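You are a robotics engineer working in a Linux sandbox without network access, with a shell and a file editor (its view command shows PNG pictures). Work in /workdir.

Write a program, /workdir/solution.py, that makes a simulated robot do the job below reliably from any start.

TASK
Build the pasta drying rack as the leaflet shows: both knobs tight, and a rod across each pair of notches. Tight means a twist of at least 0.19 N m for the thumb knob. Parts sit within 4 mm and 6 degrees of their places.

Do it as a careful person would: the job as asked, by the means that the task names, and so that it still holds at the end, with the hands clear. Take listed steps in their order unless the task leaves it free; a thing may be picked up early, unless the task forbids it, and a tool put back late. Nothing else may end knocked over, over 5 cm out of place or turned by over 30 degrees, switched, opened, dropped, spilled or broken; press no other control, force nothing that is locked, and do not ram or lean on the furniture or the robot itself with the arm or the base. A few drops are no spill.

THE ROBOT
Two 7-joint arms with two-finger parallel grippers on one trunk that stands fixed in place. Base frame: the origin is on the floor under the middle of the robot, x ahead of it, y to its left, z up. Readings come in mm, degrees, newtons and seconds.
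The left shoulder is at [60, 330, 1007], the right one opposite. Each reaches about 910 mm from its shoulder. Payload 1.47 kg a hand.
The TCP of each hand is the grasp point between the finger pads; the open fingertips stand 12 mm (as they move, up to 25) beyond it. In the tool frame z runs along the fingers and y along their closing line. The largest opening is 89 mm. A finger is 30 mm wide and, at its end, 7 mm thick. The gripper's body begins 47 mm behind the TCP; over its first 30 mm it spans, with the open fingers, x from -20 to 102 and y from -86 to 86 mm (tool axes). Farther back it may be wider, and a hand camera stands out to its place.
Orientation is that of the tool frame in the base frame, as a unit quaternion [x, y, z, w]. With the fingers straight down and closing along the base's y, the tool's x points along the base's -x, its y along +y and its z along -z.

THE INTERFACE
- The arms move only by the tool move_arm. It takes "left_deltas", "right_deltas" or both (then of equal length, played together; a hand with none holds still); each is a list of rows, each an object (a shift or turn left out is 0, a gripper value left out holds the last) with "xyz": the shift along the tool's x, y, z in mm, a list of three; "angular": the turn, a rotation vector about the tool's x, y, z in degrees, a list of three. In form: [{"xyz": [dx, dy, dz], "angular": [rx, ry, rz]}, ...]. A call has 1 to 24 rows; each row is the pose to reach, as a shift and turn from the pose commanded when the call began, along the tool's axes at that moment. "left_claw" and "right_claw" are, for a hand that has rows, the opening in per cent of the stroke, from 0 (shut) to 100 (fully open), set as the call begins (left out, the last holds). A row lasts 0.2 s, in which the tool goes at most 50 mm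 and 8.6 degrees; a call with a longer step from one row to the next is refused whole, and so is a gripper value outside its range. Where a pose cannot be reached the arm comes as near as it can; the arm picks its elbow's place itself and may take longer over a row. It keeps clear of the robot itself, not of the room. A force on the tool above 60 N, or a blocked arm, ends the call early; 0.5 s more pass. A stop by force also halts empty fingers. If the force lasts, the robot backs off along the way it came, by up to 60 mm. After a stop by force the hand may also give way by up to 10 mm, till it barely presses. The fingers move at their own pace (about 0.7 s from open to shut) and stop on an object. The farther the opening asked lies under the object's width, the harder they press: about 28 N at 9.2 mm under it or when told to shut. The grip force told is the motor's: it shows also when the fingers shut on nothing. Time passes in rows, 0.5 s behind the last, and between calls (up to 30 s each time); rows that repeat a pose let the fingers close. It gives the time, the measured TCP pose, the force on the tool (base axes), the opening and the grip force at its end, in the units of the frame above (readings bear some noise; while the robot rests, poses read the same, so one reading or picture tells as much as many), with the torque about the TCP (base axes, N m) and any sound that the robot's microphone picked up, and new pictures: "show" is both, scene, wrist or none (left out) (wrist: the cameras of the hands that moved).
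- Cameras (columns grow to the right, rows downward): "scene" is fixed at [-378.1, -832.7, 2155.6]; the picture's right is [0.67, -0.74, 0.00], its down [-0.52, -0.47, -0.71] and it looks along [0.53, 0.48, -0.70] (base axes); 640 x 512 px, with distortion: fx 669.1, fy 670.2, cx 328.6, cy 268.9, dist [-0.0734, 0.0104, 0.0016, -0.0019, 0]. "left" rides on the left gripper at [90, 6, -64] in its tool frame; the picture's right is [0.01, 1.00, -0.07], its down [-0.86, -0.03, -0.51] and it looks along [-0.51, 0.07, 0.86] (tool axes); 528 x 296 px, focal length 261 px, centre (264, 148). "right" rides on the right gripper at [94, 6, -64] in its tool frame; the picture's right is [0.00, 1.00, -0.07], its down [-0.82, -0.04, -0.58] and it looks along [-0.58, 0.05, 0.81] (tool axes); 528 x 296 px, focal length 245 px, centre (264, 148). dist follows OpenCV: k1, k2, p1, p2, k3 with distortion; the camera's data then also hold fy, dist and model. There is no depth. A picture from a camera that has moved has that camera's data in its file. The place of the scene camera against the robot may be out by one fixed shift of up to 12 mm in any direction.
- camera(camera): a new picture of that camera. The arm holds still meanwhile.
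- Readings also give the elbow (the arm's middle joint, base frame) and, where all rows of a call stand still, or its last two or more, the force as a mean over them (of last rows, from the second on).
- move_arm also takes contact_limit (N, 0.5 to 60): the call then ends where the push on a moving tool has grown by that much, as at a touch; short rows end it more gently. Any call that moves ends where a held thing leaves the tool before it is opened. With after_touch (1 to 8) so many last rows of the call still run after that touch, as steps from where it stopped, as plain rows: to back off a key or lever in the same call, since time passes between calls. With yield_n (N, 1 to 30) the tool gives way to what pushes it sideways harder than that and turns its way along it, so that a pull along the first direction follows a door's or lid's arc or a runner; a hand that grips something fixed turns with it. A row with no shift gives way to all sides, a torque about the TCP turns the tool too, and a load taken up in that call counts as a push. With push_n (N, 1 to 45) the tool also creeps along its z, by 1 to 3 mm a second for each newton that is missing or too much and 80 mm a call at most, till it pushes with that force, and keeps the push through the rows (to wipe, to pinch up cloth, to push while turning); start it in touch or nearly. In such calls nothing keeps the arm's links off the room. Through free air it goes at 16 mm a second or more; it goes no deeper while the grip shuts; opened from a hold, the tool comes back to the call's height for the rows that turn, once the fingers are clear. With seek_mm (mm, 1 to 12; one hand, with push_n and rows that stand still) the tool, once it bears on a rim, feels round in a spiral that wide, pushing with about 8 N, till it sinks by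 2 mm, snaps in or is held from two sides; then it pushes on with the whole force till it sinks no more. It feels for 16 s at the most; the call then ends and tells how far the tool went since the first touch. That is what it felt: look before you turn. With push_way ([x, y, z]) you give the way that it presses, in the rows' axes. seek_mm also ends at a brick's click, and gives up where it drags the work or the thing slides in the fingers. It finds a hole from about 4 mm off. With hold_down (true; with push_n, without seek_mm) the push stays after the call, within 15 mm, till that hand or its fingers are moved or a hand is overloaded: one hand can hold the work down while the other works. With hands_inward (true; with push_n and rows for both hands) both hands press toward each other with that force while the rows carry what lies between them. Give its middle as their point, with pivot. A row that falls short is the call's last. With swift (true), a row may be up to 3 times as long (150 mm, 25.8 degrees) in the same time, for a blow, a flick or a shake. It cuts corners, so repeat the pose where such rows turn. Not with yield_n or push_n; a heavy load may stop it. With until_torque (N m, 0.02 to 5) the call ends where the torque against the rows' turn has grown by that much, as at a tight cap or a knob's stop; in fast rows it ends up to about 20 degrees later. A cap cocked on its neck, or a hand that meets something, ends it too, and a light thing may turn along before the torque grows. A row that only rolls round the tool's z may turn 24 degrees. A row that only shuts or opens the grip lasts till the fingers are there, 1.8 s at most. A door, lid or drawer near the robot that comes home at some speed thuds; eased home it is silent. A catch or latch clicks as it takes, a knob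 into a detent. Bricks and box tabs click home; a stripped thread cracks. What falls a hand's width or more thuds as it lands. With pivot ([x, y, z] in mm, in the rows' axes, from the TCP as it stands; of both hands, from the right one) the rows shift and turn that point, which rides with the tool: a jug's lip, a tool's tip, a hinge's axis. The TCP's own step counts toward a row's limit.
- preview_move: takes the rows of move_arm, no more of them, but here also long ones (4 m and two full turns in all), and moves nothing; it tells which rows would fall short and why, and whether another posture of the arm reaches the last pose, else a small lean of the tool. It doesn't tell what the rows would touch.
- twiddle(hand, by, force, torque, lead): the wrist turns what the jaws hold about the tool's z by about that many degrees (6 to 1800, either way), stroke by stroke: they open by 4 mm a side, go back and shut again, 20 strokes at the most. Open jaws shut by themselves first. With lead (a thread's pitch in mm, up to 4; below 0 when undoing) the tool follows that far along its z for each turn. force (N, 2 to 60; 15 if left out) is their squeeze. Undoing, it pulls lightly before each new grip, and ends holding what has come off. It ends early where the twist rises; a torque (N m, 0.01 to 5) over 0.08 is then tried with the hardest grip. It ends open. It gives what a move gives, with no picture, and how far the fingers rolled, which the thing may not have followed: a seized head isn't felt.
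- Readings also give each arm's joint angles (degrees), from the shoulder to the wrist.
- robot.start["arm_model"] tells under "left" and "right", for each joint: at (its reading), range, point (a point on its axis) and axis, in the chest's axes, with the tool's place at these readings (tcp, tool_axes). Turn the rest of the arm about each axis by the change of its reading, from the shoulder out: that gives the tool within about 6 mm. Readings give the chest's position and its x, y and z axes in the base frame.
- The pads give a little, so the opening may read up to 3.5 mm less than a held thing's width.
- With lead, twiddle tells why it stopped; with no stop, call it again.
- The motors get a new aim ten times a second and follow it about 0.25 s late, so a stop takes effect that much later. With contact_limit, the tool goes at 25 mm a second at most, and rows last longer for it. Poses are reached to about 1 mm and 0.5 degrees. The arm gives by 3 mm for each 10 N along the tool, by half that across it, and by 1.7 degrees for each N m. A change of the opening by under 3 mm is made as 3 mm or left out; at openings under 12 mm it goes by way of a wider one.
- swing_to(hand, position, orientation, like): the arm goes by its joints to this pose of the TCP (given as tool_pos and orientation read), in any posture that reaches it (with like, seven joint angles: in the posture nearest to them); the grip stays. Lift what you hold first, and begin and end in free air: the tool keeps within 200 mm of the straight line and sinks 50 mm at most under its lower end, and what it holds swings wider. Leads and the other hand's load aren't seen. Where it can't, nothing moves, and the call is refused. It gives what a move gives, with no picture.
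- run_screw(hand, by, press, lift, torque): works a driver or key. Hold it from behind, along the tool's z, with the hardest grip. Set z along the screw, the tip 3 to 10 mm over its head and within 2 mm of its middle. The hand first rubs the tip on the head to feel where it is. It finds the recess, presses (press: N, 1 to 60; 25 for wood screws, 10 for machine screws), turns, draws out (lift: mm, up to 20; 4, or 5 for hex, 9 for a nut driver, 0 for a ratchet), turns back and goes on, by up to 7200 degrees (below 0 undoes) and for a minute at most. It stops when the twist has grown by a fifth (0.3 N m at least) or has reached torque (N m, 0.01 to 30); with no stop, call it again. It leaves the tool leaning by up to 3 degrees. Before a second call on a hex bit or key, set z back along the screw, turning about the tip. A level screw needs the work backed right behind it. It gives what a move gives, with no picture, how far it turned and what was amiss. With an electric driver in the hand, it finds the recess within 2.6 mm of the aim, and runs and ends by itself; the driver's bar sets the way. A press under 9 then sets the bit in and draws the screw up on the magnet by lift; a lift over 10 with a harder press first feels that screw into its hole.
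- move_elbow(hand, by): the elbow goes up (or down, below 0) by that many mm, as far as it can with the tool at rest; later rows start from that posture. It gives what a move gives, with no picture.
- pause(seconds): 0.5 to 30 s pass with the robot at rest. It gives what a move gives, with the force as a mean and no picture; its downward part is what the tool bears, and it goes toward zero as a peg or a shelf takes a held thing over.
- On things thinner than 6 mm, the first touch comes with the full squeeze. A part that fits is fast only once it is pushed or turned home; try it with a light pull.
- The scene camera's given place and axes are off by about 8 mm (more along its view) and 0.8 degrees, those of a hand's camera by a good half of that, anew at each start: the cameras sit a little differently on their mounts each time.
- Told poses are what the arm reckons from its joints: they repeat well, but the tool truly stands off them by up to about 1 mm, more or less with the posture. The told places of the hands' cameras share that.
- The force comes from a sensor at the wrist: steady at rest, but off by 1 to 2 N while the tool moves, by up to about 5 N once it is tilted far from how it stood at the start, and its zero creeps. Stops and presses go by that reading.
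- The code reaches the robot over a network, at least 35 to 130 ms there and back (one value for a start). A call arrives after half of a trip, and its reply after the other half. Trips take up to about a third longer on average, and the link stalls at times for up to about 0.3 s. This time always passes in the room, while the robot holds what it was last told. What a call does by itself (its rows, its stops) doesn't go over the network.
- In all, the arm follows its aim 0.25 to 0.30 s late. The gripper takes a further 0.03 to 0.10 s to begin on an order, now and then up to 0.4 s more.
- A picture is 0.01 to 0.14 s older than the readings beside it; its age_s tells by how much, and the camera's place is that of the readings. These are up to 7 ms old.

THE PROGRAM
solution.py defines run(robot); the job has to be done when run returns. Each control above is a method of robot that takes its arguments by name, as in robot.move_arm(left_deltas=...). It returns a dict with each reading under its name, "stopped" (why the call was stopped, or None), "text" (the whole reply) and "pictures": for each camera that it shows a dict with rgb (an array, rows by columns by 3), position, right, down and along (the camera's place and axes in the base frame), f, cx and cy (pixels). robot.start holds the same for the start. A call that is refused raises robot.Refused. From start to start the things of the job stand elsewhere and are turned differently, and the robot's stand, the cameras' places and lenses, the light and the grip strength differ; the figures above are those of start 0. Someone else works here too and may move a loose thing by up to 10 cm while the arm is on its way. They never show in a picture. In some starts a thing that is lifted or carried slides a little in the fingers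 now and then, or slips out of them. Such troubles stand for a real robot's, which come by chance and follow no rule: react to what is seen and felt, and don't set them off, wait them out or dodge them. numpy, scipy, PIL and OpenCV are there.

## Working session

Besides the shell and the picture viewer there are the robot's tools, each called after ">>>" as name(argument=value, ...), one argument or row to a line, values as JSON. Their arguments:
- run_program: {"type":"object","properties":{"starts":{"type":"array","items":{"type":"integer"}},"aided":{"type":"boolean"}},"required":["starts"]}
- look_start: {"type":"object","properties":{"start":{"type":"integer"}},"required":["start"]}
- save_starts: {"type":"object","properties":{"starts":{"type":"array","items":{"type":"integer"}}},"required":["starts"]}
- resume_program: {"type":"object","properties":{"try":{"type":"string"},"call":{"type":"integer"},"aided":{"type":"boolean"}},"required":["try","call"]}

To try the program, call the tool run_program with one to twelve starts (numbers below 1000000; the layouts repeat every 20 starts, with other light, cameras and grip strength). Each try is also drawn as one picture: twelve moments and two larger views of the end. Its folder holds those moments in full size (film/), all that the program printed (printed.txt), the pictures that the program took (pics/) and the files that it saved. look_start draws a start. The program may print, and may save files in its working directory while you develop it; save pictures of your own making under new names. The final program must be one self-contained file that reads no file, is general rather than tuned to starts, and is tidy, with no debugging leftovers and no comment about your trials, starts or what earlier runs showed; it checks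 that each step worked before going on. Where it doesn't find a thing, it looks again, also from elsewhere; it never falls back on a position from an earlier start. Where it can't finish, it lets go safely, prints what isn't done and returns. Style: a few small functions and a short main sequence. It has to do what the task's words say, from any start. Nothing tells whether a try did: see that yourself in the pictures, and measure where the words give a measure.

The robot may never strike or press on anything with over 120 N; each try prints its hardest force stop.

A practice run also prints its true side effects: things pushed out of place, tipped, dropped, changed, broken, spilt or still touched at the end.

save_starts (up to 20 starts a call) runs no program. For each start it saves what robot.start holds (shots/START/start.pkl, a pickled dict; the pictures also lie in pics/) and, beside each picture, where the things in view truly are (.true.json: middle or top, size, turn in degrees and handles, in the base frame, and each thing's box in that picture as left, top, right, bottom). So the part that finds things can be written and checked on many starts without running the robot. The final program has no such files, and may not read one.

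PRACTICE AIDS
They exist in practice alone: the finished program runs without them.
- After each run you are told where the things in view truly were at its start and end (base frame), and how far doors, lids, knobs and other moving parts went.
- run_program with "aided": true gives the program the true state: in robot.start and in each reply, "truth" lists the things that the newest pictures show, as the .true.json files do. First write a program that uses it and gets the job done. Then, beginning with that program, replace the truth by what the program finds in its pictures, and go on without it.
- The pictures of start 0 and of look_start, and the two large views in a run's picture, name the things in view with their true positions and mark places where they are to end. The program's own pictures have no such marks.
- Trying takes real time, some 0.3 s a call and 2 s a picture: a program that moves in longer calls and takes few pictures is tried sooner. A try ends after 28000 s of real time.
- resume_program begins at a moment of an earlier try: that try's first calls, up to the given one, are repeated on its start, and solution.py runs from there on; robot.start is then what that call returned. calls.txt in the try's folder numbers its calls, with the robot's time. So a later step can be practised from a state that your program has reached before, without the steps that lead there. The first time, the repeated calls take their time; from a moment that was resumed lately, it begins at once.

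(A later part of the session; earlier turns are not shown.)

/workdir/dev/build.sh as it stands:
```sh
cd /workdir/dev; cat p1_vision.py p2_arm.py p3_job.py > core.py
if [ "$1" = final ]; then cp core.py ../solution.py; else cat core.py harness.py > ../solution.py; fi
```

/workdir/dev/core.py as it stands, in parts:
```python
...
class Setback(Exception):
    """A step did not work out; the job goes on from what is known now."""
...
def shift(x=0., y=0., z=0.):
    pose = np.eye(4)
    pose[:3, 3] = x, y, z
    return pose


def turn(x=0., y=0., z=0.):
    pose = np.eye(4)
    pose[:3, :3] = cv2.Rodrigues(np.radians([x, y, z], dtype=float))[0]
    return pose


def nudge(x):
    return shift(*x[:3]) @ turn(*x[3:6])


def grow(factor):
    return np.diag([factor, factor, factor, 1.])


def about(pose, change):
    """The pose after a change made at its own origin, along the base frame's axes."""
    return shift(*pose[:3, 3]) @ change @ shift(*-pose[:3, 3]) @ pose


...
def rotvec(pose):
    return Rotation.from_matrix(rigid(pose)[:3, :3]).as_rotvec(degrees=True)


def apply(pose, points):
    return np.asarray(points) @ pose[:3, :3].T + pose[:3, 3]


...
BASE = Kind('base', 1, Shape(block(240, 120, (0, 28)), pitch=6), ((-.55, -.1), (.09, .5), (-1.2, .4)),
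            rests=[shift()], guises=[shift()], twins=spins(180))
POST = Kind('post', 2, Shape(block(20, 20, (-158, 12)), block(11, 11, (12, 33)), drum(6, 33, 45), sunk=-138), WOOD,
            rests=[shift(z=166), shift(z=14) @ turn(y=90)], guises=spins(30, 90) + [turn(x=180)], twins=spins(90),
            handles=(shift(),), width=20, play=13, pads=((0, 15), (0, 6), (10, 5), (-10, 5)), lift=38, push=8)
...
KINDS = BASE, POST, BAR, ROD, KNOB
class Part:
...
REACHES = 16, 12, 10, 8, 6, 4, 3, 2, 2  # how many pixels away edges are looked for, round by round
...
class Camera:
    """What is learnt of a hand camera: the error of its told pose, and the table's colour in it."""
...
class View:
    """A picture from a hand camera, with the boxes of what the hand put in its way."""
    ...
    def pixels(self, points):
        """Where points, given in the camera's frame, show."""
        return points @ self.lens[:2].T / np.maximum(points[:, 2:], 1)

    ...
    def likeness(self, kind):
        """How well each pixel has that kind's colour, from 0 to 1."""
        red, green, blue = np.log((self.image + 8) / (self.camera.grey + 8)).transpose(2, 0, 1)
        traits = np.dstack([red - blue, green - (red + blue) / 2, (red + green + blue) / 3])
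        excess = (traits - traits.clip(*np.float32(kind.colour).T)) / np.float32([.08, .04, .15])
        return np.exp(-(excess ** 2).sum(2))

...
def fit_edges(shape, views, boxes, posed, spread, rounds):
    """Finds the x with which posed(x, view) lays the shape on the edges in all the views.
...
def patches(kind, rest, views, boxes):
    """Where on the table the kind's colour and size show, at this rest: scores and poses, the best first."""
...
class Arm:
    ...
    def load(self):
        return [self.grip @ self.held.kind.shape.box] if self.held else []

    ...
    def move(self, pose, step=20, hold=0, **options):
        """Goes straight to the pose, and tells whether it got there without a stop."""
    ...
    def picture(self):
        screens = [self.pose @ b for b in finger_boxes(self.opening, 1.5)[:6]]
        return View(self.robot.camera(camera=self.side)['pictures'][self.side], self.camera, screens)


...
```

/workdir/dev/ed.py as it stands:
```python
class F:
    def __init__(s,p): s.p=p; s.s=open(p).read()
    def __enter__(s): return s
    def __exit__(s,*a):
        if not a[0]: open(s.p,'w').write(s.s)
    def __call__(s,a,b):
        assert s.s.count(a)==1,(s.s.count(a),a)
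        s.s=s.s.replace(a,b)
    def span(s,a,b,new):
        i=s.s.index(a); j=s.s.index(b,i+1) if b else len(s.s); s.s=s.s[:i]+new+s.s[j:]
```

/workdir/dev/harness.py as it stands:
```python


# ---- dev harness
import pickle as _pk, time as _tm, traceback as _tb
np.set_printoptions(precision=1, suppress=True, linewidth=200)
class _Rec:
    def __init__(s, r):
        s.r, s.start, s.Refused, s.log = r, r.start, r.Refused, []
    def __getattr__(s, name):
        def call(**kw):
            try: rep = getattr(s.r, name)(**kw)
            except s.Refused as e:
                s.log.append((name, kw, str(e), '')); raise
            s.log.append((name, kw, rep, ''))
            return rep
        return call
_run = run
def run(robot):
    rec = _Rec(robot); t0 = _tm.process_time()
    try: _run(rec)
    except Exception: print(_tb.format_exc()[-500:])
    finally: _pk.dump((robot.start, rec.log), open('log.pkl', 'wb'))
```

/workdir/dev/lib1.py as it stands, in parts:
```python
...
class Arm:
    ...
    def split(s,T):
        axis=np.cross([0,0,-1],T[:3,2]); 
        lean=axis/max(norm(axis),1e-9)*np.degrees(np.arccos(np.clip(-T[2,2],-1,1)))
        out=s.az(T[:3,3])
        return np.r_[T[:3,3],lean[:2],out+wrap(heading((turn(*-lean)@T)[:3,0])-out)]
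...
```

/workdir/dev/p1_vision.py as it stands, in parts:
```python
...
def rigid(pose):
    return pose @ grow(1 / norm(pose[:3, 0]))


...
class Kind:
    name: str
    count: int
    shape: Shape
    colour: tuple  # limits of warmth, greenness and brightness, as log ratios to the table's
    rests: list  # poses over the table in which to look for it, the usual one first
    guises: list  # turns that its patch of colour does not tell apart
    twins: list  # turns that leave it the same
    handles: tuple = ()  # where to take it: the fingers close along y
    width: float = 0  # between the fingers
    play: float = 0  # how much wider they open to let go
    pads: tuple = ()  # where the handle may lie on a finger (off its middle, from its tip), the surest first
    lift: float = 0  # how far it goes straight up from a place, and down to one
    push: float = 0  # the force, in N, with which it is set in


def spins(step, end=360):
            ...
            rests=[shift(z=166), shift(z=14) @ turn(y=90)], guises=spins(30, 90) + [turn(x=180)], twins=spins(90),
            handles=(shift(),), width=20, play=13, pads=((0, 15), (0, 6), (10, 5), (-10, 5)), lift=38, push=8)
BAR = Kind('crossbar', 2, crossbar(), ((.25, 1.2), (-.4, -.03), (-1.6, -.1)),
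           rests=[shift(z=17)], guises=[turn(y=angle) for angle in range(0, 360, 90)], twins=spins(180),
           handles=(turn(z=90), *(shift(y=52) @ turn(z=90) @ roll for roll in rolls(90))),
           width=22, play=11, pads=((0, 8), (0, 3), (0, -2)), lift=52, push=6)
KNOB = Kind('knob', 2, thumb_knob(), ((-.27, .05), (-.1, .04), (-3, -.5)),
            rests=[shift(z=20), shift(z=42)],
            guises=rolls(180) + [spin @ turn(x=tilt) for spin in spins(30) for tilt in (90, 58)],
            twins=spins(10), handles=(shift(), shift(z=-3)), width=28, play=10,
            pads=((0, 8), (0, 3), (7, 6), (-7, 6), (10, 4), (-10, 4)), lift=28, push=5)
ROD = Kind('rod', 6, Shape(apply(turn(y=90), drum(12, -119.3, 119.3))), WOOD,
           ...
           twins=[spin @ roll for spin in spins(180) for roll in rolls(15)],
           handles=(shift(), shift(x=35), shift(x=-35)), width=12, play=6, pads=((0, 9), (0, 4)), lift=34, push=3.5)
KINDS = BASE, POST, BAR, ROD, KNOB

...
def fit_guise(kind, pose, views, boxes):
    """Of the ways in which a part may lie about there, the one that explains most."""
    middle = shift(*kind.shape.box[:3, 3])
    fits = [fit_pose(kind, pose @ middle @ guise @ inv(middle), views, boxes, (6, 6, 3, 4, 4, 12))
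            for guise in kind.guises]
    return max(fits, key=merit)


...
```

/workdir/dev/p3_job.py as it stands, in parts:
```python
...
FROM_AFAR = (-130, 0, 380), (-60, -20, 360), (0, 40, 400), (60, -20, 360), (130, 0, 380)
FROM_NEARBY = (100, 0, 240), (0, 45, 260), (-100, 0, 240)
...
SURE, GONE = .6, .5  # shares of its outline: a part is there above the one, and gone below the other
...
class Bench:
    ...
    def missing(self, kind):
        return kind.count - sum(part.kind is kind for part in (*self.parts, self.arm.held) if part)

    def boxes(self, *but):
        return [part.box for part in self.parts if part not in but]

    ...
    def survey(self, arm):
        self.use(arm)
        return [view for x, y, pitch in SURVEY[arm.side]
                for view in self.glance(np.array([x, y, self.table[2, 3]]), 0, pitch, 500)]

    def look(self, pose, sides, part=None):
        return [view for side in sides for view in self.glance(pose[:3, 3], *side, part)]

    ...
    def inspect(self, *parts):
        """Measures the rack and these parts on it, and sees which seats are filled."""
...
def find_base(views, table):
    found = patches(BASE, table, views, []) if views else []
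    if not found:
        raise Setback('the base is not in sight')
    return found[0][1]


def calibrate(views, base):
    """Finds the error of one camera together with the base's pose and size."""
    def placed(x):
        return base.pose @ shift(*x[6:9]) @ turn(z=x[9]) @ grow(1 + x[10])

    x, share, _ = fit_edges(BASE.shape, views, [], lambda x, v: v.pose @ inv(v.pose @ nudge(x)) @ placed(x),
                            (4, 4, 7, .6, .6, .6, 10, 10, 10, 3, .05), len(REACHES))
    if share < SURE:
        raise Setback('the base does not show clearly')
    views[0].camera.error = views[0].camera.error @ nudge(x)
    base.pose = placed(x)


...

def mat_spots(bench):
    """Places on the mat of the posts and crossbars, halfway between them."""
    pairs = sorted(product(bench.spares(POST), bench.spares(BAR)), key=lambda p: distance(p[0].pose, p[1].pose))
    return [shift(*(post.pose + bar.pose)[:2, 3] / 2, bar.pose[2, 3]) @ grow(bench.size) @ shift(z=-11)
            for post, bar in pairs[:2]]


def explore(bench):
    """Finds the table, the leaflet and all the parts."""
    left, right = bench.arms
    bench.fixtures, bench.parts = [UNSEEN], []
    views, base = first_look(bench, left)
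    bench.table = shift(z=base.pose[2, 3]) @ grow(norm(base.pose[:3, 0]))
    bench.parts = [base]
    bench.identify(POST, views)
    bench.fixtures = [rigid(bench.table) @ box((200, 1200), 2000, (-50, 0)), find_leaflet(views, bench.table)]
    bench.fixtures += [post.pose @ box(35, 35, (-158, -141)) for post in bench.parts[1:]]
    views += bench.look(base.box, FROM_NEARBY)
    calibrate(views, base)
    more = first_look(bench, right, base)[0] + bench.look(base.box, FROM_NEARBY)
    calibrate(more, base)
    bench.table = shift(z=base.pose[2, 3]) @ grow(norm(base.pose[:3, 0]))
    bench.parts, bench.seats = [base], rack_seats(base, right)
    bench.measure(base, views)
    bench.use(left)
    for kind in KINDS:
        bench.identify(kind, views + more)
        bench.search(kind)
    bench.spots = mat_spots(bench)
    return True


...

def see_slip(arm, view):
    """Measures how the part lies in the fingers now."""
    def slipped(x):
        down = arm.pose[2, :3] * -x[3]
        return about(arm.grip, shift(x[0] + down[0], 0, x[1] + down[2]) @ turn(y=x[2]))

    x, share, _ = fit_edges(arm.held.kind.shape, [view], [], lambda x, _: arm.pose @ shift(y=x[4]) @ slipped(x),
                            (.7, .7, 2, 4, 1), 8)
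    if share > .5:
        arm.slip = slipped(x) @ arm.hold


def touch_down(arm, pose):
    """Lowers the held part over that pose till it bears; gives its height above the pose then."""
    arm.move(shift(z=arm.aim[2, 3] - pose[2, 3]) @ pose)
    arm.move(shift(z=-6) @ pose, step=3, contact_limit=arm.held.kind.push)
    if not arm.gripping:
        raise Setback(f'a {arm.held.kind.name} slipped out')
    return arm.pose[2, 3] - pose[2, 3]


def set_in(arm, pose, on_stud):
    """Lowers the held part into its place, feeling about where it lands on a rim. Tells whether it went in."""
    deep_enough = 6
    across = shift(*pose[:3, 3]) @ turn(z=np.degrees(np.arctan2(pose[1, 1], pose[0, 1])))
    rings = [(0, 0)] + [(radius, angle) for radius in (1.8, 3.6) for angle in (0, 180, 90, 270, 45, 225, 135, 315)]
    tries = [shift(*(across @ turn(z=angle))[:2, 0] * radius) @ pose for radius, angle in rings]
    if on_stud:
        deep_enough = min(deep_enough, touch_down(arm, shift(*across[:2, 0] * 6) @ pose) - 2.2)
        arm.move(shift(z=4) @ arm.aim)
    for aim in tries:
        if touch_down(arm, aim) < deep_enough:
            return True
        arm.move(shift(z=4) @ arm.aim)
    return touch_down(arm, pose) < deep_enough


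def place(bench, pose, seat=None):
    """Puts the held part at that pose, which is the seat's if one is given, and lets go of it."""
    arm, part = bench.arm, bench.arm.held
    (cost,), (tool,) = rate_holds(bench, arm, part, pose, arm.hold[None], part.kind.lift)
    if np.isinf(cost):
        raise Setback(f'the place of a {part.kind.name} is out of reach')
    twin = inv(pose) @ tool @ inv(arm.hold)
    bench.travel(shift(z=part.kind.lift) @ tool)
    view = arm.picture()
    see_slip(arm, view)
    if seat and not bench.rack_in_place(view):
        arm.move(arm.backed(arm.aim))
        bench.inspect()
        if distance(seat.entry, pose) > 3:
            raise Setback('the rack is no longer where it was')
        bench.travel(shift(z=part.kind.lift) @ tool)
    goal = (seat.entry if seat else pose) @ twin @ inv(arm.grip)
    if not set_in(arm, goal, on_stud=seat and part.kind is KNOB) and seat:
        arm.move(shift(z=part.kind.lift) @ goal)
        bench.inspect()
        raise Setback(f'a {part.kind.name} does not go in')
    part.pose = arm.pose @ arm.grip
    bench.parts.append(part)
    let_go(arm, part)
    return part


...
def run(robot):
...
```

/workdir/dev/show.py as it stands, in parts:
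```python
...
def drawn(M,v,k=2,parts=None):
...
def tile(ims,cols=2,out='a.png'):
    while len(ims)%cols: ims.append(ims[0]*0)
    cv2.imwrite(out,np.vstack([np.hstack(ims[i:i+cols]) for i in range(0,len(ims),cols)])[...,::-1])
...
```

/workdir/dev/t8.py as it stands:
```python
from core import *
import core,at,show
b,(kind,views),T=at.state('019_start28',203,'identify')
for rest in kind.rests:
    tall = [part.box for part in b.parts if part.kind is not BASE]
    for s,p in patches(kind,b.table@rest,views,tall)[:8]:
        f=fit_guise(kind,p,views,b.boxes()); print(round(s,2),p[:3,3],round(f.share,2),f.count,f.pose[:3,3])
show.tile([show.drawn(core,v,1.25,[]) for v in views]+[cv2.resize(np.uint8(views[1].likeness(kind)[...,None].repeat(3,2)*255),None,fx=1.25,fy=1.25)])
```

View /workdir/dev/a.png

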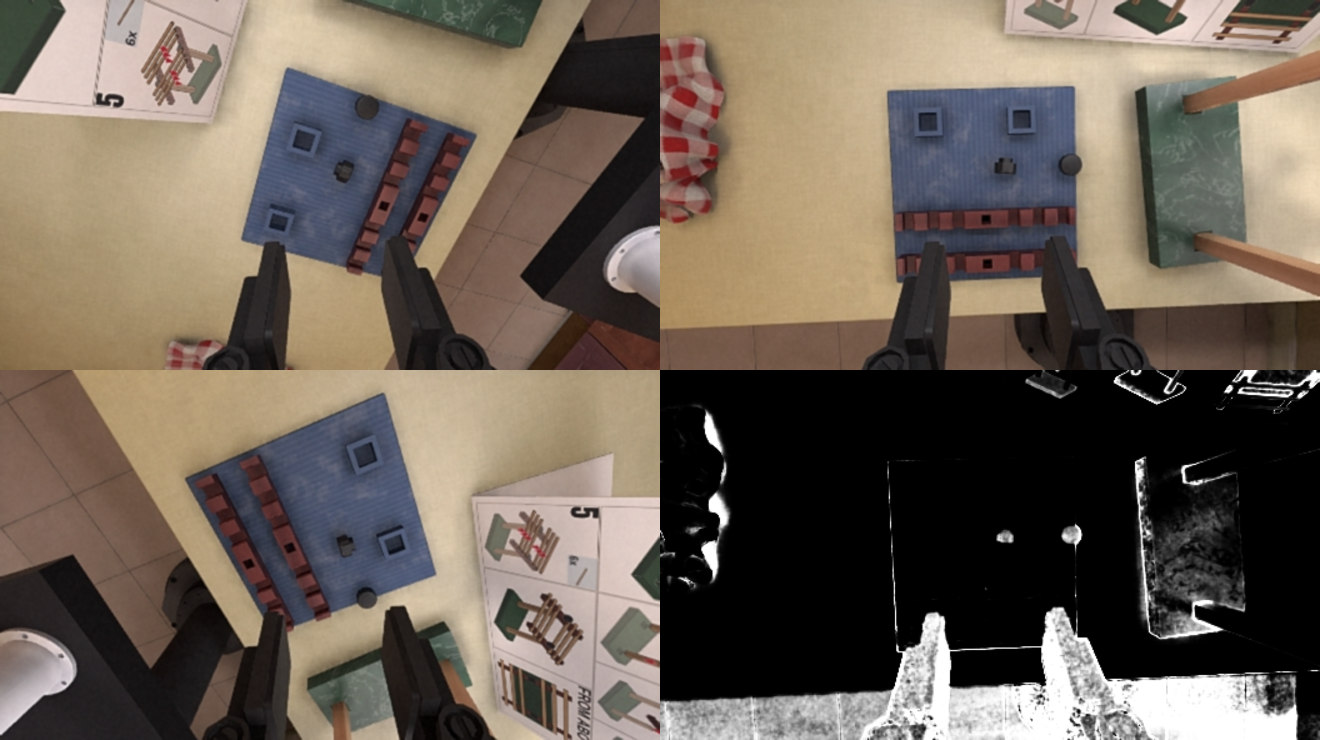

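```bash
cd /workdir/dev && cat > t9.py <<'E'
from core import *
import pickle,glob,json
np.set_printoptions(precision=2,suppress=True,linewidth=200,floatmode='fixed')
for p in sorted(glob.glob('../runs/01[129]*')+glob.glob('../runs/009*')+glob.glob('../runs/016_start8'),key=lambda p:int(p.split('start')[1])%20):
    s,log=pickle.load(open(p+'/log.pkl','rb'))
    L=[(r['pictures']['left'],r.get('truth')) for n,k,r,_ in log[:140] if n=='camera' and 'left' in r['pictures']]
    cam=Camera(); V=[View(x,cam,[]) for x,_ in L]; cam.grey=np.median([v.image[:200] for v in V[:6]],(0,1,2))
    out={'thumb knob':[],'blue':[]}
    for v,(_,T) in zip(V,L):
        r,g,b=np.log((v.image+8)/(cam.grey+8)).transpose(2,0,1); tr=np.dstack([r-b,g-(r+b)/2,(r+g+b)/3])
        for t in T or []:
            for n in out:
                if n in t['name']:
                    c=np.add(t['centre'],[0,0,-4*(n=='blue')]); x,y=v.pixels(apply(inv(v.pose),[c]))[0].round().astype(int)
                    if n!='blue': bx=t['box']; x,y=int(bx[0]+bx[2])//2,int(bx[1]+bx[3])//2
                    if 20<x<500 and 15<y<180: out[n].append(tr[y-2:y+3,x-2:x+3].mean((0,1)))
    print(p[8:].ljust(12),cam.grey.astype(int),*[np.median(out[n],0) for n in out])
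E
python3 t9.py
```

```text
Traceback (most recent call last):
  File "/workdir/dev/t9.py", line 15, in <module>
    if n!='blue': bx=t['box']; x,y=int(bx[0]+bx[2])//2,int(bx[1]+bx[3])//2
                     ~^^^^^^^
KeyError: 'box'
```

```bash
cd /workdir/dev && sed -i "/t\['box'\]/d" t9.py && python3 t9.py
```

```text
012_start20  [128 106  93] [-0.12 -0.01 -0.81] [-0.61 -0.07 -0.28]
019_start20  [128 106  93] [-0.10 -0.01 -0.85] [-0.62 -0.07 -0.21]
012_start41  [138 121 100] [-0.15 -0.01 -0.76] [-0.51 -0.03 -0.34]
009_start21  [178 154 126] [-0.20 -0.03 -0.95] [-0.56 -0.06 -0.50]
011_start2   [147 125 106] [-0.16 -0.00 -0.80] [-0.62 -0.02 -0.16]
009_start22  [187 134  93] [-0.21 -0.06 -1.11] [-0.68 -0.07 -0.47]
011_start3   [140 119  97] [-0.11 -0.02 -0.93] [-0.52 -0.02 -0.40]
019_start4   [135 116 100] [-0.23 -0.06 -0.74] [-0.65 -0.07 -0.40]
019_start5   [212 167 145] [-0.10  0.02 -1.00] [-0.58  0.04 -0.38]
009_start25  [112 101  78] [-0.14 -0.03 -0.60] [-0.70 -0.04 -0.05]
019_start6   [148 149 131] [-0.17 -0.07 -0.76] [-0.62 -0.04 -0.46]
012_start27  [147 120  95] [-0.24 -0.04 -0.88] [-0.65 -0.03 -0.37]
009_start47  [130 108  99] [-0.13  0.03 -0.91] [-0.59  0.00 -0.43]
019_start28  [175 154 122] [-0.33 -0.08 -1.12] [-0.68 -0.10 -0.56]
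016_start8   [144 139 114] [-0.17 -0.04 -1.06] [-0.58 -0.04 -0.40]
012_start9   [137 121 106] [-0.18  0.00 -0.63] [-0.60  0.03 -0.42]
011_start9   [137 121 106] [-0.18  0.00 -0.63] [-0.60  0.03 -0.40]
019_start10  [183 163 133] [-0.25 -0.08 -0.71] [-0.70 -0.11 -0.35]
019_start11  [158 153 131] [-0.18 -0.02 -0.90] [-0.61 -0.05 -0.49]
019_start12  [157 125 101] [-0.20 -0.01 -0.95] [-0.57 -0.01 -0.29]
012_start53  [153 145 128] [ 0.01  0.00 -1.14] [-0.53 -0.03 -0.47]
009_start33  [174 136 130] [-0.07  0.03 -1.00] [-0.55 -0.00 -0.43]
009_start36  [104  93  67] [-0.23 -0.06 -0.61] [-0.70 -0.06 -0.18]
011_start18  [160 148 103] [-0.26 -0.10 -0.89] [-0.62 -0.12 -0.44]
012_start38  [127 106  85] [-0.31 -0.06 -0.80] [-0.77 -0.08 -0.21]
```

```bash
cd /workdir/dev && (timeout 570 python3 replay.py 019_start28 260 746 -vv 2>&1 | grep "admit knob" | cut -c1-70 | sed 's/admit knob//; s/ y-.*//' | awk '{split($3,a,"/"); if (a[1]>.55) print}' | paste - - )
```

```text
745  True 0.65/317 e[ -4.7 -98.9  -1.3]	
```

```bash
cd /workdir/dev && python3 - <<'E'
from ed import F
with F('p1_vision.py') as r:
    r("((-.27, .05), (-.1, .04), (-3, -.5))","((-.36, .05), (-.12, .05), (-3, -.45))")
with F('p3_job.py') as r:
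    r("SURE, GONE = .6, .5  # shares of its outline: a part is there above the one, and gone below the other",
      "PLAIN, SURE, GONE = .72, .6, .5  # shares of its outline with which a part shows plainly, is there, is gone")
    r('''        """Takes a missing part into account if it shows well, where no other one is."""''','''        """Takes a missing part into account if it shows where no other one is: plainly, while all goes well."""''')
    r("fit.count > 60 and fit.share > SURE and apart:","apart and fit.count > 60 and fit.share > (PLAIN if self.setbacks < 3 else SURE):")
    r('''[:self.missing(kind) + 5]
            fits = [(fit_guise(kind, pose, views, self.boxes()), score, pose) for score, pose in found]
            for fit, score, pose in sorted(fits, key=lambda item: -item[0].share - item[1]):
                if not self.missing(kind) or fit.share + score < .95:
                    break
                if kind is KNOB or fit.share < .72 or fit.count < 800:
''','''[:self.missing(kind) + 8]
            fits = [fit_guise(kind, pose, views, self.boxes()) for _, pose in found]
            ratings = [score + fit.share * fit.count / (fit.count + 50) for (score, _), fit in zip(found, fits)]
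            for rating, fit, (_, pose) in sorted(zip(ratings, fits, found), key=lambda item: -item[0]):
                if not self.missing(kind) or rating < .9:
                    break
                if kind is KNOB or fit.share < PLAIN or fit.count < 800:
''')
E
sh build.sh; python3 t8.py | head -4;  (timeout 500 python3 replay.py 019_start4 -v 2>&1 | grep -E "base|>>|REFUSED" | cut -c1-200 | head -20)
```

```text
0.49 [585.  377.5 760.1] 0.94 399 [583.1 376.8 760.1]
0.44 [472.5  97.5 760.1] 1.0 69 [474.1  88.1 759.2]
0.42 [330.  -47.5 760.1] 0.6 136 [331.8 -46.9 756.7]
0.34 [822.5 -27.5 760.1] 0.83 75 [825.2 -31.2 758.6]
34 >> Setback: the base does not show clearly.
66 >> Setback: the base does not show clearly.
98 >> Setback: the base does not show clearly.
572 >> The rack is built.
```

```bash
cd /workdir/dev && cat > t10.py <<'E'
import replay,show,numpy as np,cv2
M,R=replay.load('019_start4'); R.stop=135; replay.lo=1e9
g=M.calibrate; fb=M.find_base; n=[0]
def find(views,table):
    print([(round(float(s),2),p[:2,3].round(),round(M.rotvec(p)[2])) for s,p in M.patches(M.BASE,table,views,[])[:3]],views[0].camera.grey); return fb(views,table)
M.find_base=find
fe=M.fit_edges
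def f(shape,views,boxes,posed,spread,rounds):
    r=fe(shape,views,boxes,posed,spread,rounds)
    if len(spread)==11:
        print(R.i,len(views),r)
        if not n[0]:
            n[0]=1; show.tile([show.drawn(M,v,1.25,[(M.BASE,posed(r[0],v),[])]) for v in views[6:9]]+[cv2.resize(np.uint8(views[8].likeness(M.BASE)[...,None].repeat(3,2)*255),None,fx=1.25,fy=1.25)])
    return r
M.fit_edges=f
try: M.run(R)
except replay.Done: pass
E
python3 t10.py
```

```text
[(0.78, array([405.,  32.]), 165)] [135.1 116.2 100.6]
34 11 (array([-7.9,  7.7, -1.1,  1.1, -0.2, -0. ,  4.9, -5.3, -5.9,  0.4,  0.1, -0.3]), np.float64(0.5927505330490405), 1407)
Setback: the base does not show clearly.
[(0.78, array([405.,  32.]), 165)] [137.2 118.7 103.1]
66 11 (array([-5.7,  9.7, -3.1,  1.2, -0.4,  0.1,  5.6, -5.6, -3.8,  0.4,  0. , -0.4]), np.float64(0.5670470756062768), 1402)
Setback: the base does not show clearly.
[(0.78, array([405.,  32.]), 165)] [134.7 116.8 101.3]
98 11 (array([-6.8,  8.7, -2.2,  1.2, -0.3, -0. ,  5.1, -5.3, -5.3,  0.5,  0.1, -0.3]), np.float64(0.5904558404558404), 1404)
Setback: the base does not show clearly.
[(0.78, array([405.,  32.]), 165)] [137.5 118.7 102.6]
130 11 (array([-2.3, -2.9, -6. , -0.2, -0.4,  0.3, -2.6, -6.2, -0.4, -0. , -0. , -0.7]), np.float64(0.955956678700361), 1385)
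```

View /workdir/dev/a.png

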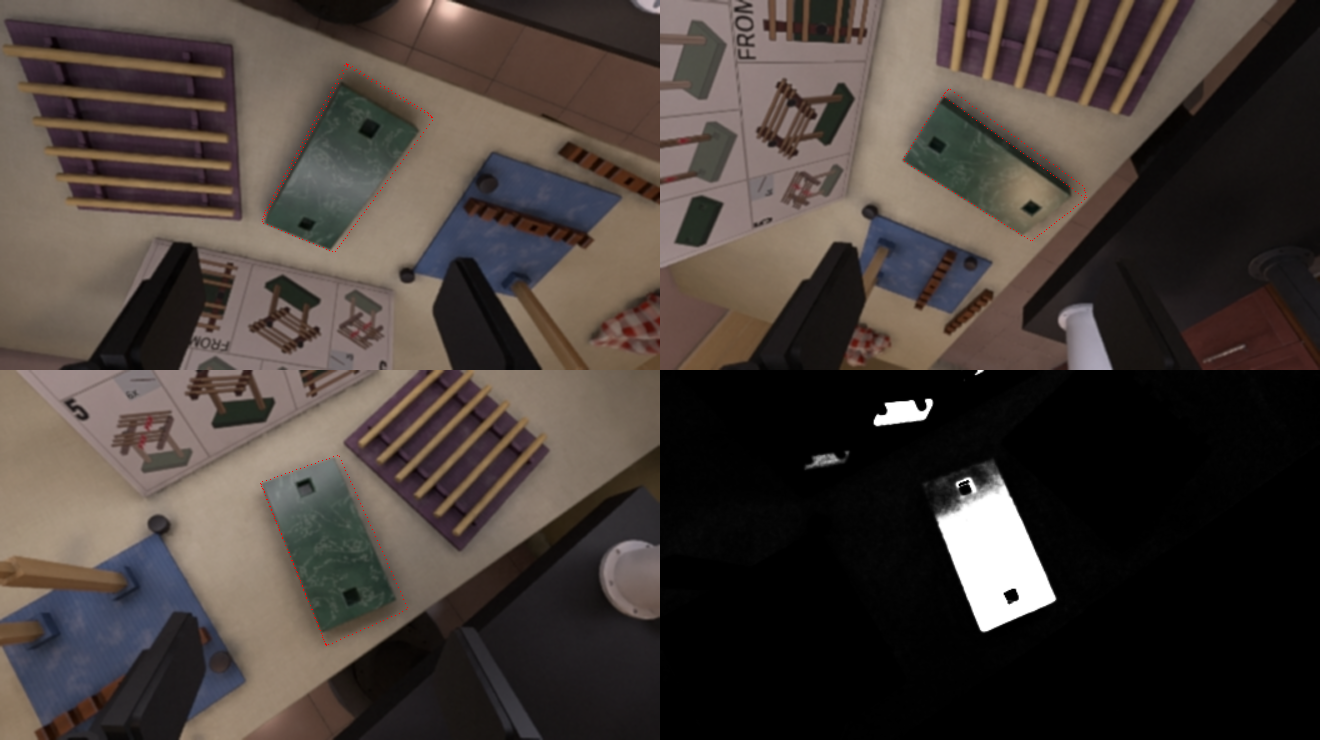

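```bash
cd /workdir/dev && python3 - <<'E'
from ed import F
with F('p3_job.py') as r:
    r.span('def calibrate(','def mat_spots','''def calibrate(views, *guesses):
    """Finds the error of one camera together with the base's pose and size, from the best of these guesses."""
    def placed(guess, x):
        return guess @ shift(*x[6:9]) @ turn(z=x[9]) @ grow(1 + x[10])

    def fitted(guess):
        x, share, _ = fit_edges(BASE.shape, views, [], lambda x, v: v.pose @ inv(v.pose @ nudge(x)) @ placed(guess, x),
                                (4, 4, 7, .6, .6, .6, 10, 10, 10, 3, .05), len(REACHES))
        return share, nudge(x), placed(guess, x)

    share, error, pose = max(map(fitted, guesses), key=lambda item: item[0])
    if share < PLAIN:
        raise Setback('the base does not show clearly')
    views[0].camera.error = views[0].camera.error @ error
    return pose


def first_look(bench, arm):
    """Surveys the table with one arm and calibrates its camera on the base."""
    views = bench.survey(arm)
    arm.camera.grey = np.median([view.image[:200] for view in views], (0, 1, 2))
    views += bench.look(find_base(views, bench.table) @ BASE.shape.box, FROM_AFAR)
    pose = calibrate(views, *(find_base(views, bench.table @ grow(size)) for size in (.94, 1, 1.06)))
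    bench.table = shift(z=pose[2, 3]) @ grow(norm(pose[:3, 0]))
    return views, Part(BASE, pose)


''')
    r('''    bench.table = shift(z=base.pose[2, 3]) @ grow(norm(base.pose[:3, 0]))
    bench.parts = [base]
''','''    bench.parts = [base]
''')
    r('''    calibrate(views, base)
    more = first_look(bench, right, base)[0] + bench.look(base.box, FROM_NEARBY)
    calibrate(more, base)
''','''    base.pose = calibrate(views, base.pose)
    more = first_look(bench, right)[0] + bench.look(base.box, FROM_NEARBY)
    base.pose = calibrate(more, base.pose)
''')
E
sh build.sh; cat > t11.py <<'E'
from core import *
import core,pickle,glob
np.set_printoptions(precision=1,suppress=True,linewidth=200)
def views_of(p,side,n):
    s,log=pickle.load(open(p+'/log.pkl','rb'))
    class R: start=s
    a=Arm(R,side); V=[]; T=None
    for nm,k,r,_ in log:
        if isinstance(r,str): continue
        if nm!='camera': a.reply=r
        elif side in r['pictures']:
            R.camera=lambda camera:r; V.append(a.picture()); T=[t for t in r['truth'] if 'base' in t['name']] or T
            if len(V)==n: break
    a.camera.grey=np.median([v.image[:200] for v in V[:n-5]],(0,1,2)); return V,T[0]
fe=core.fit_edges; S=[]
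def f(*a): r=fe(*a); S.append('%.2f'%r[1]); return r
core.fit_edges=f
if __name__=='__main__':
  for p in sorted(glob.glob('../runs/01[129]*')+glob.glob('../runs/009*')+glob.glob('../runs/016_start8'),key=lambda p:int(p.split('start')[1])%20):
    table=shift(z=740); S.clear()
    for side,n in (('left',11),('right',8)):
        V,t=views_of(p,side,n)
        pose=calibrate(V,*(find_base(V,table@grow(s)) for s in (.94,1,1.06))); table=shift(z=pose[2,3])@grow(norm(pose[:3,0])); S.append('|')
    print(p[17:],*S,(pose@BASE.shape.box)[:3,3]-t['centre'],'%.2f'%table[0,0])
E
timeout 570 python3 t11.py
```

```text
20 0.93 0.92 0.93 | 0.88 0.88 0.89 | [0.6 0.4 0.1] 1.01
20 0.93 0.93 0.93 | 0.89 0.89 0.89 | [ 0.7  0.4 -0.4] 1.01
41 0.52 0.91 0.92 | 0.92 0.92 0.92 | [-0.8  1.  -0.1] 1.07
21 0.54 0.92 0.92 | 0.92 0.93 0.92 | [-0.  -0.6  0.2] 1.07
2 0.86 0.86 0.86 | 0.87 0.86 0.87 | [ 0.2  0.3 -1. ] 1.05
22 0.93 0.93 0.93 | 0.90 0.90 0.90 | [0.1 0.1 0.2] 1.05
3 0.91 0.91 0.91 | 0.95 0.95 0.95 | [-0.9  1.4  0.7] 0.99
4 0.95 0.95 0.59 | 0.97 0.97 0.97 | [-1.3  0.6  0.6] 0.98
5 0.97 0.97 0.97 | 0.93 0.93 0.93 | [-0.5 -0.3  0.8] 0.97
25 0.97 0.97 0.97 | 0.96 0.96 0.96 | [-0.2 -0.4  0.5] 0.96
6 0.89 0.89 0.88 | 0.93 0.93 0.93 | [ 0.   0.1 -0.1] 0.95
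27 0.55 0.93 0.93 | 0.92 0.92 0.54 | [ 0.8 -1.4  1.2] 1.07
47 0.57 0.89 0.90 | 0.94 0.94 0.94 | [ 0.3 -0.   1.1] 1.07
28 0.94 0.95 0.94 | 0.96 0.96 0.96 | [0.8 0.6 0.8] 1.04
8 0.90 0.90 0.90 | 0.90 0.90 0.90 | [-0.6 -0.7  0.8] 1.04
9 0.93 0.92 0.93 | 0.92 0.92 0.92 | [ 0.3 -0.6  0.5] 1.04
9 0.93 0.92 0.92 | 0.93 0.93 0.93 | [ 0.3 -0.6  0.1] 1.04
10 0.93 0.93 0.93 | 0.97 0.97 0.97 | [-0.4 -1.1  0.2] 0.95
11 0.95 0.95 0.95 | 0.90 0.90 0.90 | [-0.4  0.6  0.5] 0.95
12 0.58 0.91 0.91 | 0.93 0.93 0.92 | [ 0.2 -0.6  0.5] 1.05
53 0.97 0.97 0.97 | 0.92 0.92 0.92 | [-0.3  0.3 -0.2] 1.07
33 0.57 0.94 0.93 | 0.93 0.93 0.93 | [-1.   0.1 -0.2] 1.08
36 0.92 0.92 0.92 | 0.95 0.95 0.95 | [0.6 0.  2. ] 1.05
18 0.92 0.92 0.93 | 0.89 0.89 0.89 | [ 0.9 -1.5  0.8] 1.03
38 0.93 0.93 0.93 | 0.92 0.92 0.92 | [ 1.8  0.3 -0.7] 1.03
```

```bash
cd /workdir/dev && ls hand/*.pkl | wc -l; python3 - <<'E'
from ed import F
with F('p3_job.py') as r:
    r.span('def see_slip(','def touch_down','''def see_slip(arm, view):
    """Measures how the part lies in the fingers now. It may have slid down in them."""
    def slipped(slide, x):
        down = arm.pose[2, :3] * -(slide + x[3])
        return about(arm.grip, shift(x[0] + down[0], 0, x[1] + down[2]) @ turn(y=x[2]))

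    def fitted(slide):
        x, share, _ = fit_edges(arm.held.kind.shape, [view], [],
                                lambda x, _: arm.pose @ shift(y=x[4]) @ slipped(slide, x), (.7, .7, 2, 3, 1), 8)
        return share - abs(slide + x[3]) / 400, slipped(slide, x)

    share, grip = max(map(fitted, range(-4, 25, 4)), key=lambda item: item[0])
    if share > GONE:
        arm.slip = grip @ arm.hold


''')
E
sh build.sh; cat > t12.py <<'E'
from core import *
import core,pickle,glob,sys,collections
np.set_printoptions(precision=1,suppress=True,linewidth=200)
fe=core.fit_edges; S=[]
def f(*a): r=fe(*a); S.append((r[0][3],r[1],r[2])); return r
core.fit_edges=f
E=collections.defaultdict(list); V=[]
for p in sorted(glob.glob('hand/*.pkl')):
    for d in pickle.load(open(p,'rb')):
        if not d['truth']: continue
        class A: pass
        a=A(); kind=[k for k in KINDS if k.name==d['kind']][0]; a.held=Part(kind,None); a.pose=d['pose']; a.hold=d['hold']; a.slip=d['slip']; a.grip=a.slip@inv(a.hold)
        c=Camera(); c.error=d['err']; c.grey=d['grey']; S.clear(); v=View(d['pic'],c,d['screens'])
        e=lambda:(a.pose@a.slip@inv(a.hold)@kind.shape.box)[:3,3]-d['truth']['centre']
        e0=e(); see_slip(a,v); e1=e(); E[kind.name].append(e1[2])
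        if abs(e1[2])>2.2 or abs(e0[2])>3.5:
            V.append((v,kind,a.pose@a.slip@inv(a.hold),e1[2]))
            print(d['run'][9:],d['i'],kind.name[:4],'%.1f>%.1f'%(e0[2],e1[2]),' '.join('%.0f:%.2f'%(s[0]+k,s[1]) for s,k in zip(S,range(-4,25,4))),S[1][2])
for k in E: print(k,len(E[k]),'%.1f %.1f'%(np.mean(E[k]),np.std(E[k])))
E
timeout 570 python3 t12.py
```

```text
10
38 376 rod -0.3>-5.6 -2:0.92 0:0.89 3:0.93 5:0.95 9:0.83 12:0.74 18:0.61 22:0.65 54
38 428 rod -1.0>-4.0 -2:0.89 0:0.88 3:0.92 6:0.92 9:0.92 11:0.81 19:0.82 22:0.82 58
38 481 rod -0.5>2.6 -3:0.88 -0:0.87 2:0.87 6:0.77 9:0.83 12:0.75 18:0.52 21:0.61 54
38 509 rod -1.1>-3.8 -2:0.89 0:0.88 3:0.91 6:0.92 8:0.90 12:0.60 19:0.69 23:0.64 57
8 435 rod -1.4>-5.3 -6:0.91 -4:0.83 2:0.93 4:1.00 7:1.00 9:0.73 15:0.65 20:0.35 59
8 460 rod 1.9>2.8 -4:0.88 -1:0.88 2:0.80 6:0.63 9:0.60 12:0.57 16:0.78 19:0.80 52
10 370 rod 1.0>3.2 -2:1.00 0:0.95 3:0.97 6:1.00 8:1.00 11:0.99 14:0.84 19:0.39 61
10 394 rod 1.7>3.4 -2:0.98 1:0.95 4:0.95 6:0.98 9:0.99 12:0.99 14:0.97 18:0.67 63
11 352 rod 3.1>2.3 -2:0.96 1:0.96 3:0.94 6:0.94 9:0.94 11:0.95 14:0.57 23:0.75 52
11 377 rod 2.5>-3.8 -2:0.98 1:0.94 4:0.98 6:1.00 9:1.00 12:0.95 15:0.80 21:0.78 52
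11 428 rod 1.0>-2.2 -2:0.84 0:0.94 3:0.98 6:0.98 9:0.93 12:0.85 16:0.79 20:0.83 51
11 454 rod 1.9>3.9 -2:1.00 1:0.98 3:1.00 6:0.96 9:0.98 11:1.00 14:0.54 23:0.30 51
11 493 rod 2.7>4.3 -2:1.00 1:0.96 3:1.00 6:1.00 9:0.96 12:0.88 15:0.71 21:0.87 52
12 129 post 17.0>21.1 -4:1.00 1:0.95 4:0.95 9:0.96 12:0.99 18:0.99 19:0.99 19:0.98 84
12 189 post 16.9>20.9 -4:1.00 -0:0.96 5:0.93 9:0.94 13:0.91 18:0.92 18:0.92 19:0.92 82
12 249 post 15.3>19.3 -4:0.95 1:0.86 6:0.88 9:0.89 17:0.82 17:0.82 18:0.82 27:0.73 83
12 309 post 12.4>16.5 -4:0.88 0:0.87 2:0.83 8:0.82 15:0.78 15:0.80 16:0.80 26:0.68 84
12 369 post 15.4>19.5 -4:1.00 -0:0.98 3:0.94 8:0.96 12:0.97 17:0.99 18:0.99 25:0.90 84
12 429 post 18.5>20.8 -4:1.00 -2:1.00 5:0.94 8:0.95 13:0.95 20:1.00 20:0.98 21:0.99 80
12 489 post 20.6>21.1 -4:1.00 -0:1.00 4:0.94 7:0.94 13:0.96 18:0.96 22:0.98 22:0.98 79
12 550 post 21.3>25.3 -4:0.99 -0:0.97 4:0.92 8:0.91 14:0.90 15:0.91 23:0.88 23:0.88 77
20 124 post 2.9>3.7 -1:0.92 0:0.91 1:0.88 3:0.91 4:0.88 6:0.88 28:0.74 31:0.76 75
20 422 rod -0.4>2.7 -3:0.95 -0:0.90 3:0.93 6:0.88 9:0.90 12:0.90 16:0.84 21:0.69 58
20 472 rod -0.4>-5.5 -6:0.85 0:0.95 3:0.95 6:0.96 9:0.95 12:0.97 14:0.93 20:0.73 55
20 523 rod 0.6>6.9 -7:0.91 -4:0.87 -1:0.83 4:0.60 11:0.74 14:0.72 17:0.69 21:0.71 54
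28 680 cros 5.3>0.5 -1:0.59 5:0.96 5:0.96 5:0.96 8:0.69 16:0.41 19:0.37 27:0.28 159
4 418 rod 0.0>-2.3 -3:0.98 -0:0.98 2:1.00 5:0.98 8:1.00 10:0.90 13:0.73 18:0.67 57
5 360 rod 1.7>3.9 -2:1.00 0:0.98 3:1.00 5:1.00 8:0.94 11:0.76 19:0.84 22:0.79 50
5 386 rod 3.1>4.7 -2:1.00 1:0.98 3:1.00 6:0.96 9:0.94 12:0.84 16:0.49 23:0.39 50
5 489 rod 0.6>-4.8 -2:0.94 0:0.98 3:0.96 6:1.00 8:0.94 11:0.76 16:0.66 23:0.57 50
6 442 rod 1.3>-6.4 -2:0.83 0:0.87 2:0.87 5:0.83 8:0.92 11:0.89 16:0.55 22:0.75 61
6 492 rod 1.3>2.9 -2:0.93 1:0.92 3:0.89 5:0.94 8:0.80 12:0.69 16:0.54 22:0.59 61
post 26 6.3 9.6
crossbar 18 -0.6 0.6
knob 19 -0.5 0.8
rod 49 -0.0 2.9
```

```bash
cd /workdir/dev && pkill -f grab_hand; python3 - <<'E'
from ed import F
with F('p1_vision.py') as r:
    r("""    push: float = 0  # the force, in N, with which it is set in
""","""    push: float = 0  # the force, in N, with which it is set in
    sinks: float = 0  # how far under the rim of its seat it then comes, at least
""")
    r("""handles=(shift(),), width=20, play=13, pads=((0, 15), (0, 6), (10, 5), (-10, 5)), lift=38, push=8)""",
      """handles=(shift(),), width=20, play=13, pads=((0, 15), (0, 6), (10, 5), (-10, 5)),
            lift=48, push=8, sinks=12)""")
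    r("lift=52, push=6)","lift=52, push=6, sinks=26)")
    r("lift=28, push=5)","lift=28, push=5, sinks=2.2)")
    r("pads=((0, 9), (0, 4)), lift=34, push=3.5)","pads=((0, 9), (0, 4)),\n           lift=34, push=3.5, sinks=7)")
with F('p3_job.py') as r:
    r.span('def see_slip(','def touch_down','''def see_slip(arm, view):
    """Measures how the part lies in the fingers now. How far it has slid down is left to touch."""
    def slipped(x):
        return about(arm.grip, shift(x[0], 0, x[1]) @ turn(y=x[2]))

    fits = [fit_edges(arm.held.kind.shape, [view], [],
                      lambda x, _: shift(z=x[3] - slide) @ arm.pose @ shift(y=x[4]) @ slipped(x),
                      (.7, .7, 2, 4, 1), 8) for slide in (0, 6, 12)]
    x, share, _ = max(fits, key=lambda fit: min(fit[1], PLAIN))
    if share > GONE:
        arm.slip = slipped(x) @ arm.hold


''')
    r.span('def set_in(','def place(','''def set_in(arm, pose):
    """Lowers the held part into its seat, and tells whether it went in.

    Unless it plainly does, it touches the rim beside the seat, and feels about till it sinks under that.
    """
    def aside(radius, angle):
        return shift(*apply(turn(z=angle), pose[:3, 1])[:2] * radius) @ pose

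    kind = arm.held.kind
    if kind is not KNOB and touch_down(arm, pose) < 5:
        return True
    arm.move(shift(z=kind.lift) @ pose, step=10)
    rim = touch_down(arm, aside(7.5, 0))
    for radius, angle in ((0, 0), *product((1.8, 3.6), (0, 180, 90, 270, 45, 225, 135, 315))):
        arm.move(shift(z=4) @ arm.aim)
        if touch_down(arm, aside(radius, angle)) < rim - kind.sinks:
            return True
    return False


''')
    r('''    goal = (seat.entry if seat else pose) @ twin @ inv(arm.grip)
    if not set_in(arm, goal, on_stud=seat and part.kind is KNOB) and seat:
        arm.move(shift(z=part.kind.lift) @ goal)
        bench.inspect()
        raise Setback(f'a {part.kind.name} does not go in')
    part.pose = arm.pose @ arm.grip
''','''    pose = (seat.entry if seat else pose) @ twin
    goal = rigid(pose @ inv(arm.grip))
    if not seat:
        touch_down(arm, goal)
    elif not set_in(arm, goal):
        arm.move(shift(z=part.kind.lift) @ goal)
        bench.inspect()
        raise Setback(f'a {part.kind.name} does not go in')
    part.pose = pose
''')
E
sh build.sh; sed -i 's/if abs(e1\[2\])>2.2 or abs(e0\[2\])>3.5:/if norm(e1[:2])>2.2 or abs(rotvec(a.slip)[1])>2:/; s/print(d\[.run.\]\[9:\].*/print(d["run"][9:],d["i"],kind.name[:4],e0,e1,rotvec(a.slip)[1].round(1),d["truth"]["tilt"])/; s/append(e1\[2\])/append(norm(e1[:2]))/' t12.py; python3 t12.py
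```

```text
9 255 knob [-0.1 -0.1 -1.1] [-0.  -0.3 -1.1] -2.8 2
20 663 rod [ 0.3 -5.9 -1.9] [ 0.2 -5.9 -1.9] -0.6 90
38 203 knob [-0.8  0.8 -0.9] [-1.   0.8 -0.7] -3.8 1
38 279 knob [ 1.3  0.8 -1.2] [ 1.3  0.6 -1.2] -3.9 0
10 197 knob [-0.6 -0.2 -0.6] [-0.6 -0.4 -0.6] -4.4 1
11 269 knob [ 0.8 -0.5  0. ] [ 0.8 -0.6  0.1] -2.4 2
12 129 post [-2.6  1.3 17. ] [-2.1  1.2 17. ] 0.5 1
12 309 post [-0.4  1.7 12.4] [-0.7  0.1 12.4] 2.3 1
12 369 post [-2.   0.3 15.4] [-2.   0.3 15.4] 2.2 2
12 429 post [-0.2 -1.4 18.5] [-0.2 -1.3 18.6] 2.3 2
12 489 post [-2.9  0.6 20.6] [-2.8  0.6 20.6] 2.3 3
12 550 post [-2.2 -0.5 21.3] [-1.3 -0.4 21.4] 3.3 2
4 210 post [-0.6  0.7  0.1] [-2.   1.   0.2] -1.7 1
4 242 post [-1.2 -0.7 -0.5] [-2.2 -0.4 -0.3] -1.1 1
5 275 knob [ 0.1  1.6 -2.2] [ 0.1  1.5 -2.2] -2.8 2
6 281 knob [1.8 1.3 0.3] [2.1 1.4 0.3] -0.4 2
6 442 rod [ 0.4 -0.7  1.3] [ 0.4 -0.7  1.4] 2.4 90
post 32 1.2 0.7
crossbar 24 0.7 0.4
knob 24 0.9 0.6
rod 74 0.7 0.7
```

```bash
cd /workdir/dev && python3 - <<'E'
from ed import F
with F('p3_job.py') as r:
    r('''    if not seat:
        touch_down(arm, goal)
    elif not set_in(arm, goal):
''','''    if not seat and part.kind is not POST:
        touch_down(arm, goal)
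    elif not set_in(arm, goal) and seat:
''')
E
sh build.sh; cat > t13.py <<'E'
from core import *
import core,pickle,glob,sys,collections,show
np.set_printoptions(precision=1,suppress=True,linewidth=200)
fe=core.fit_edges; S=[]
def f(*a): r=fe(*a); S.append((r[0].round(1),round(float(r[1]),2),r[2])); return r
core.fit_edges=f; ims=[]; o=[]
for p in sorted(glob.glob('hand/*.pkl')):
    for d in pickle.load(open(p,'rb')):
        if not d['truth'] or d['kind']!='post' or d['i']>300: continue
        class A: pass
        a=A(); kind=POST; a.held=Part(kind,None); a.pose=d['pose']; a.hold=d['hold']; a.slip=d['slip']; a.grip=a.slip@inv(a.hold)
        c=Camera(); c.error=d['err']; c.grey=d['grey']; S.clear(); v=View(d['pic'],c,d['screens'])
        e=lambda:((a.pose@a.slip@inv(a.hold)@kind.shape.box)[:3,3]-d['truth']['centre'])@a.pose[:3,0]
        e0=e(); t0=rotvec(a.slip)[1]; see_slip(a,v); e1=e()
        o.append('%s %.1f>%.1f t%.1f>%.1f'%(d['run'][9:],e0,e1,t0,rotvec(a.slip)[1]))
        if d['run']=='019_start4': print(S[0]); ims.append(show.drawn(core,v,3,[(POST,a.pose@a.slip@inv(a.hold),[])])[150:880,450:1100])
print(' | '.join(o)); show.tile(ims)
E
python3 t13.py
```

```text
(array([ 0.2, -0. , -1.7,  0.7,  0.6,  0.3]), 0.83, 101)
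(array([ 0.2, -0. , -1.4,  0.5,  0.1,  0.3]), 0.72, 102)
9 -1.2>-1.5 t-0.0>-0.4 | 9 -0.8>-0.6 t-0.3>-0.2 | 20 1.3>0.9 t0.1>-0.4 | 20 -0.8>-0.8 t-0.0>-0.2 | 28 -0.3>0.2 t-0.4>0.1 | 28 -1.2>-1.0 t-0.6>-0.5 | 38 0.2>-0.2 t-0.3>-0.6 | 38 -0.9>0.1 t-0.2>0.8 | 8 -0.3>-2.1 t-0.0>-1.9 | 8 -0.4>-0.2 t-0.3>-0.2 | 10 -0.6>-0.0 t-0.2>0.5 | 10 0.4>0.6 t0.1>0.3 | 11 -1.2>-1.5 t0.3>-0.1 | 11 -1.3>-0.4 t0.0>0.9 | 12 -2.8>-2.3 t0.2>0.5 | 12 -0.2>-0.8 t0.5>-0.1 | 12 -1.4>-0.5 t-0.1>0.9 | 20 2.7>2.9 t-0.1>-0.1 | 20 -0.4>-0.3 t0.2>0.2 | 28 -0.7>-0.8 t-0.1>-0.1 | 28 -0.6>-0.9 t-0.4>-0.7 | 4 -0.8>-2.2 t-0.0>-1.7 | 4 -0.9>-2.0 t0.1>-1.1 | 5 -0.9>0.1 t-0.0>1.1 | 5 -2.3>-1.5 t-0.1>0.8 | 6 1.7>0.6 t-0.2>-1.3 | 6 0.8>0.5 t0.3>0.1
```

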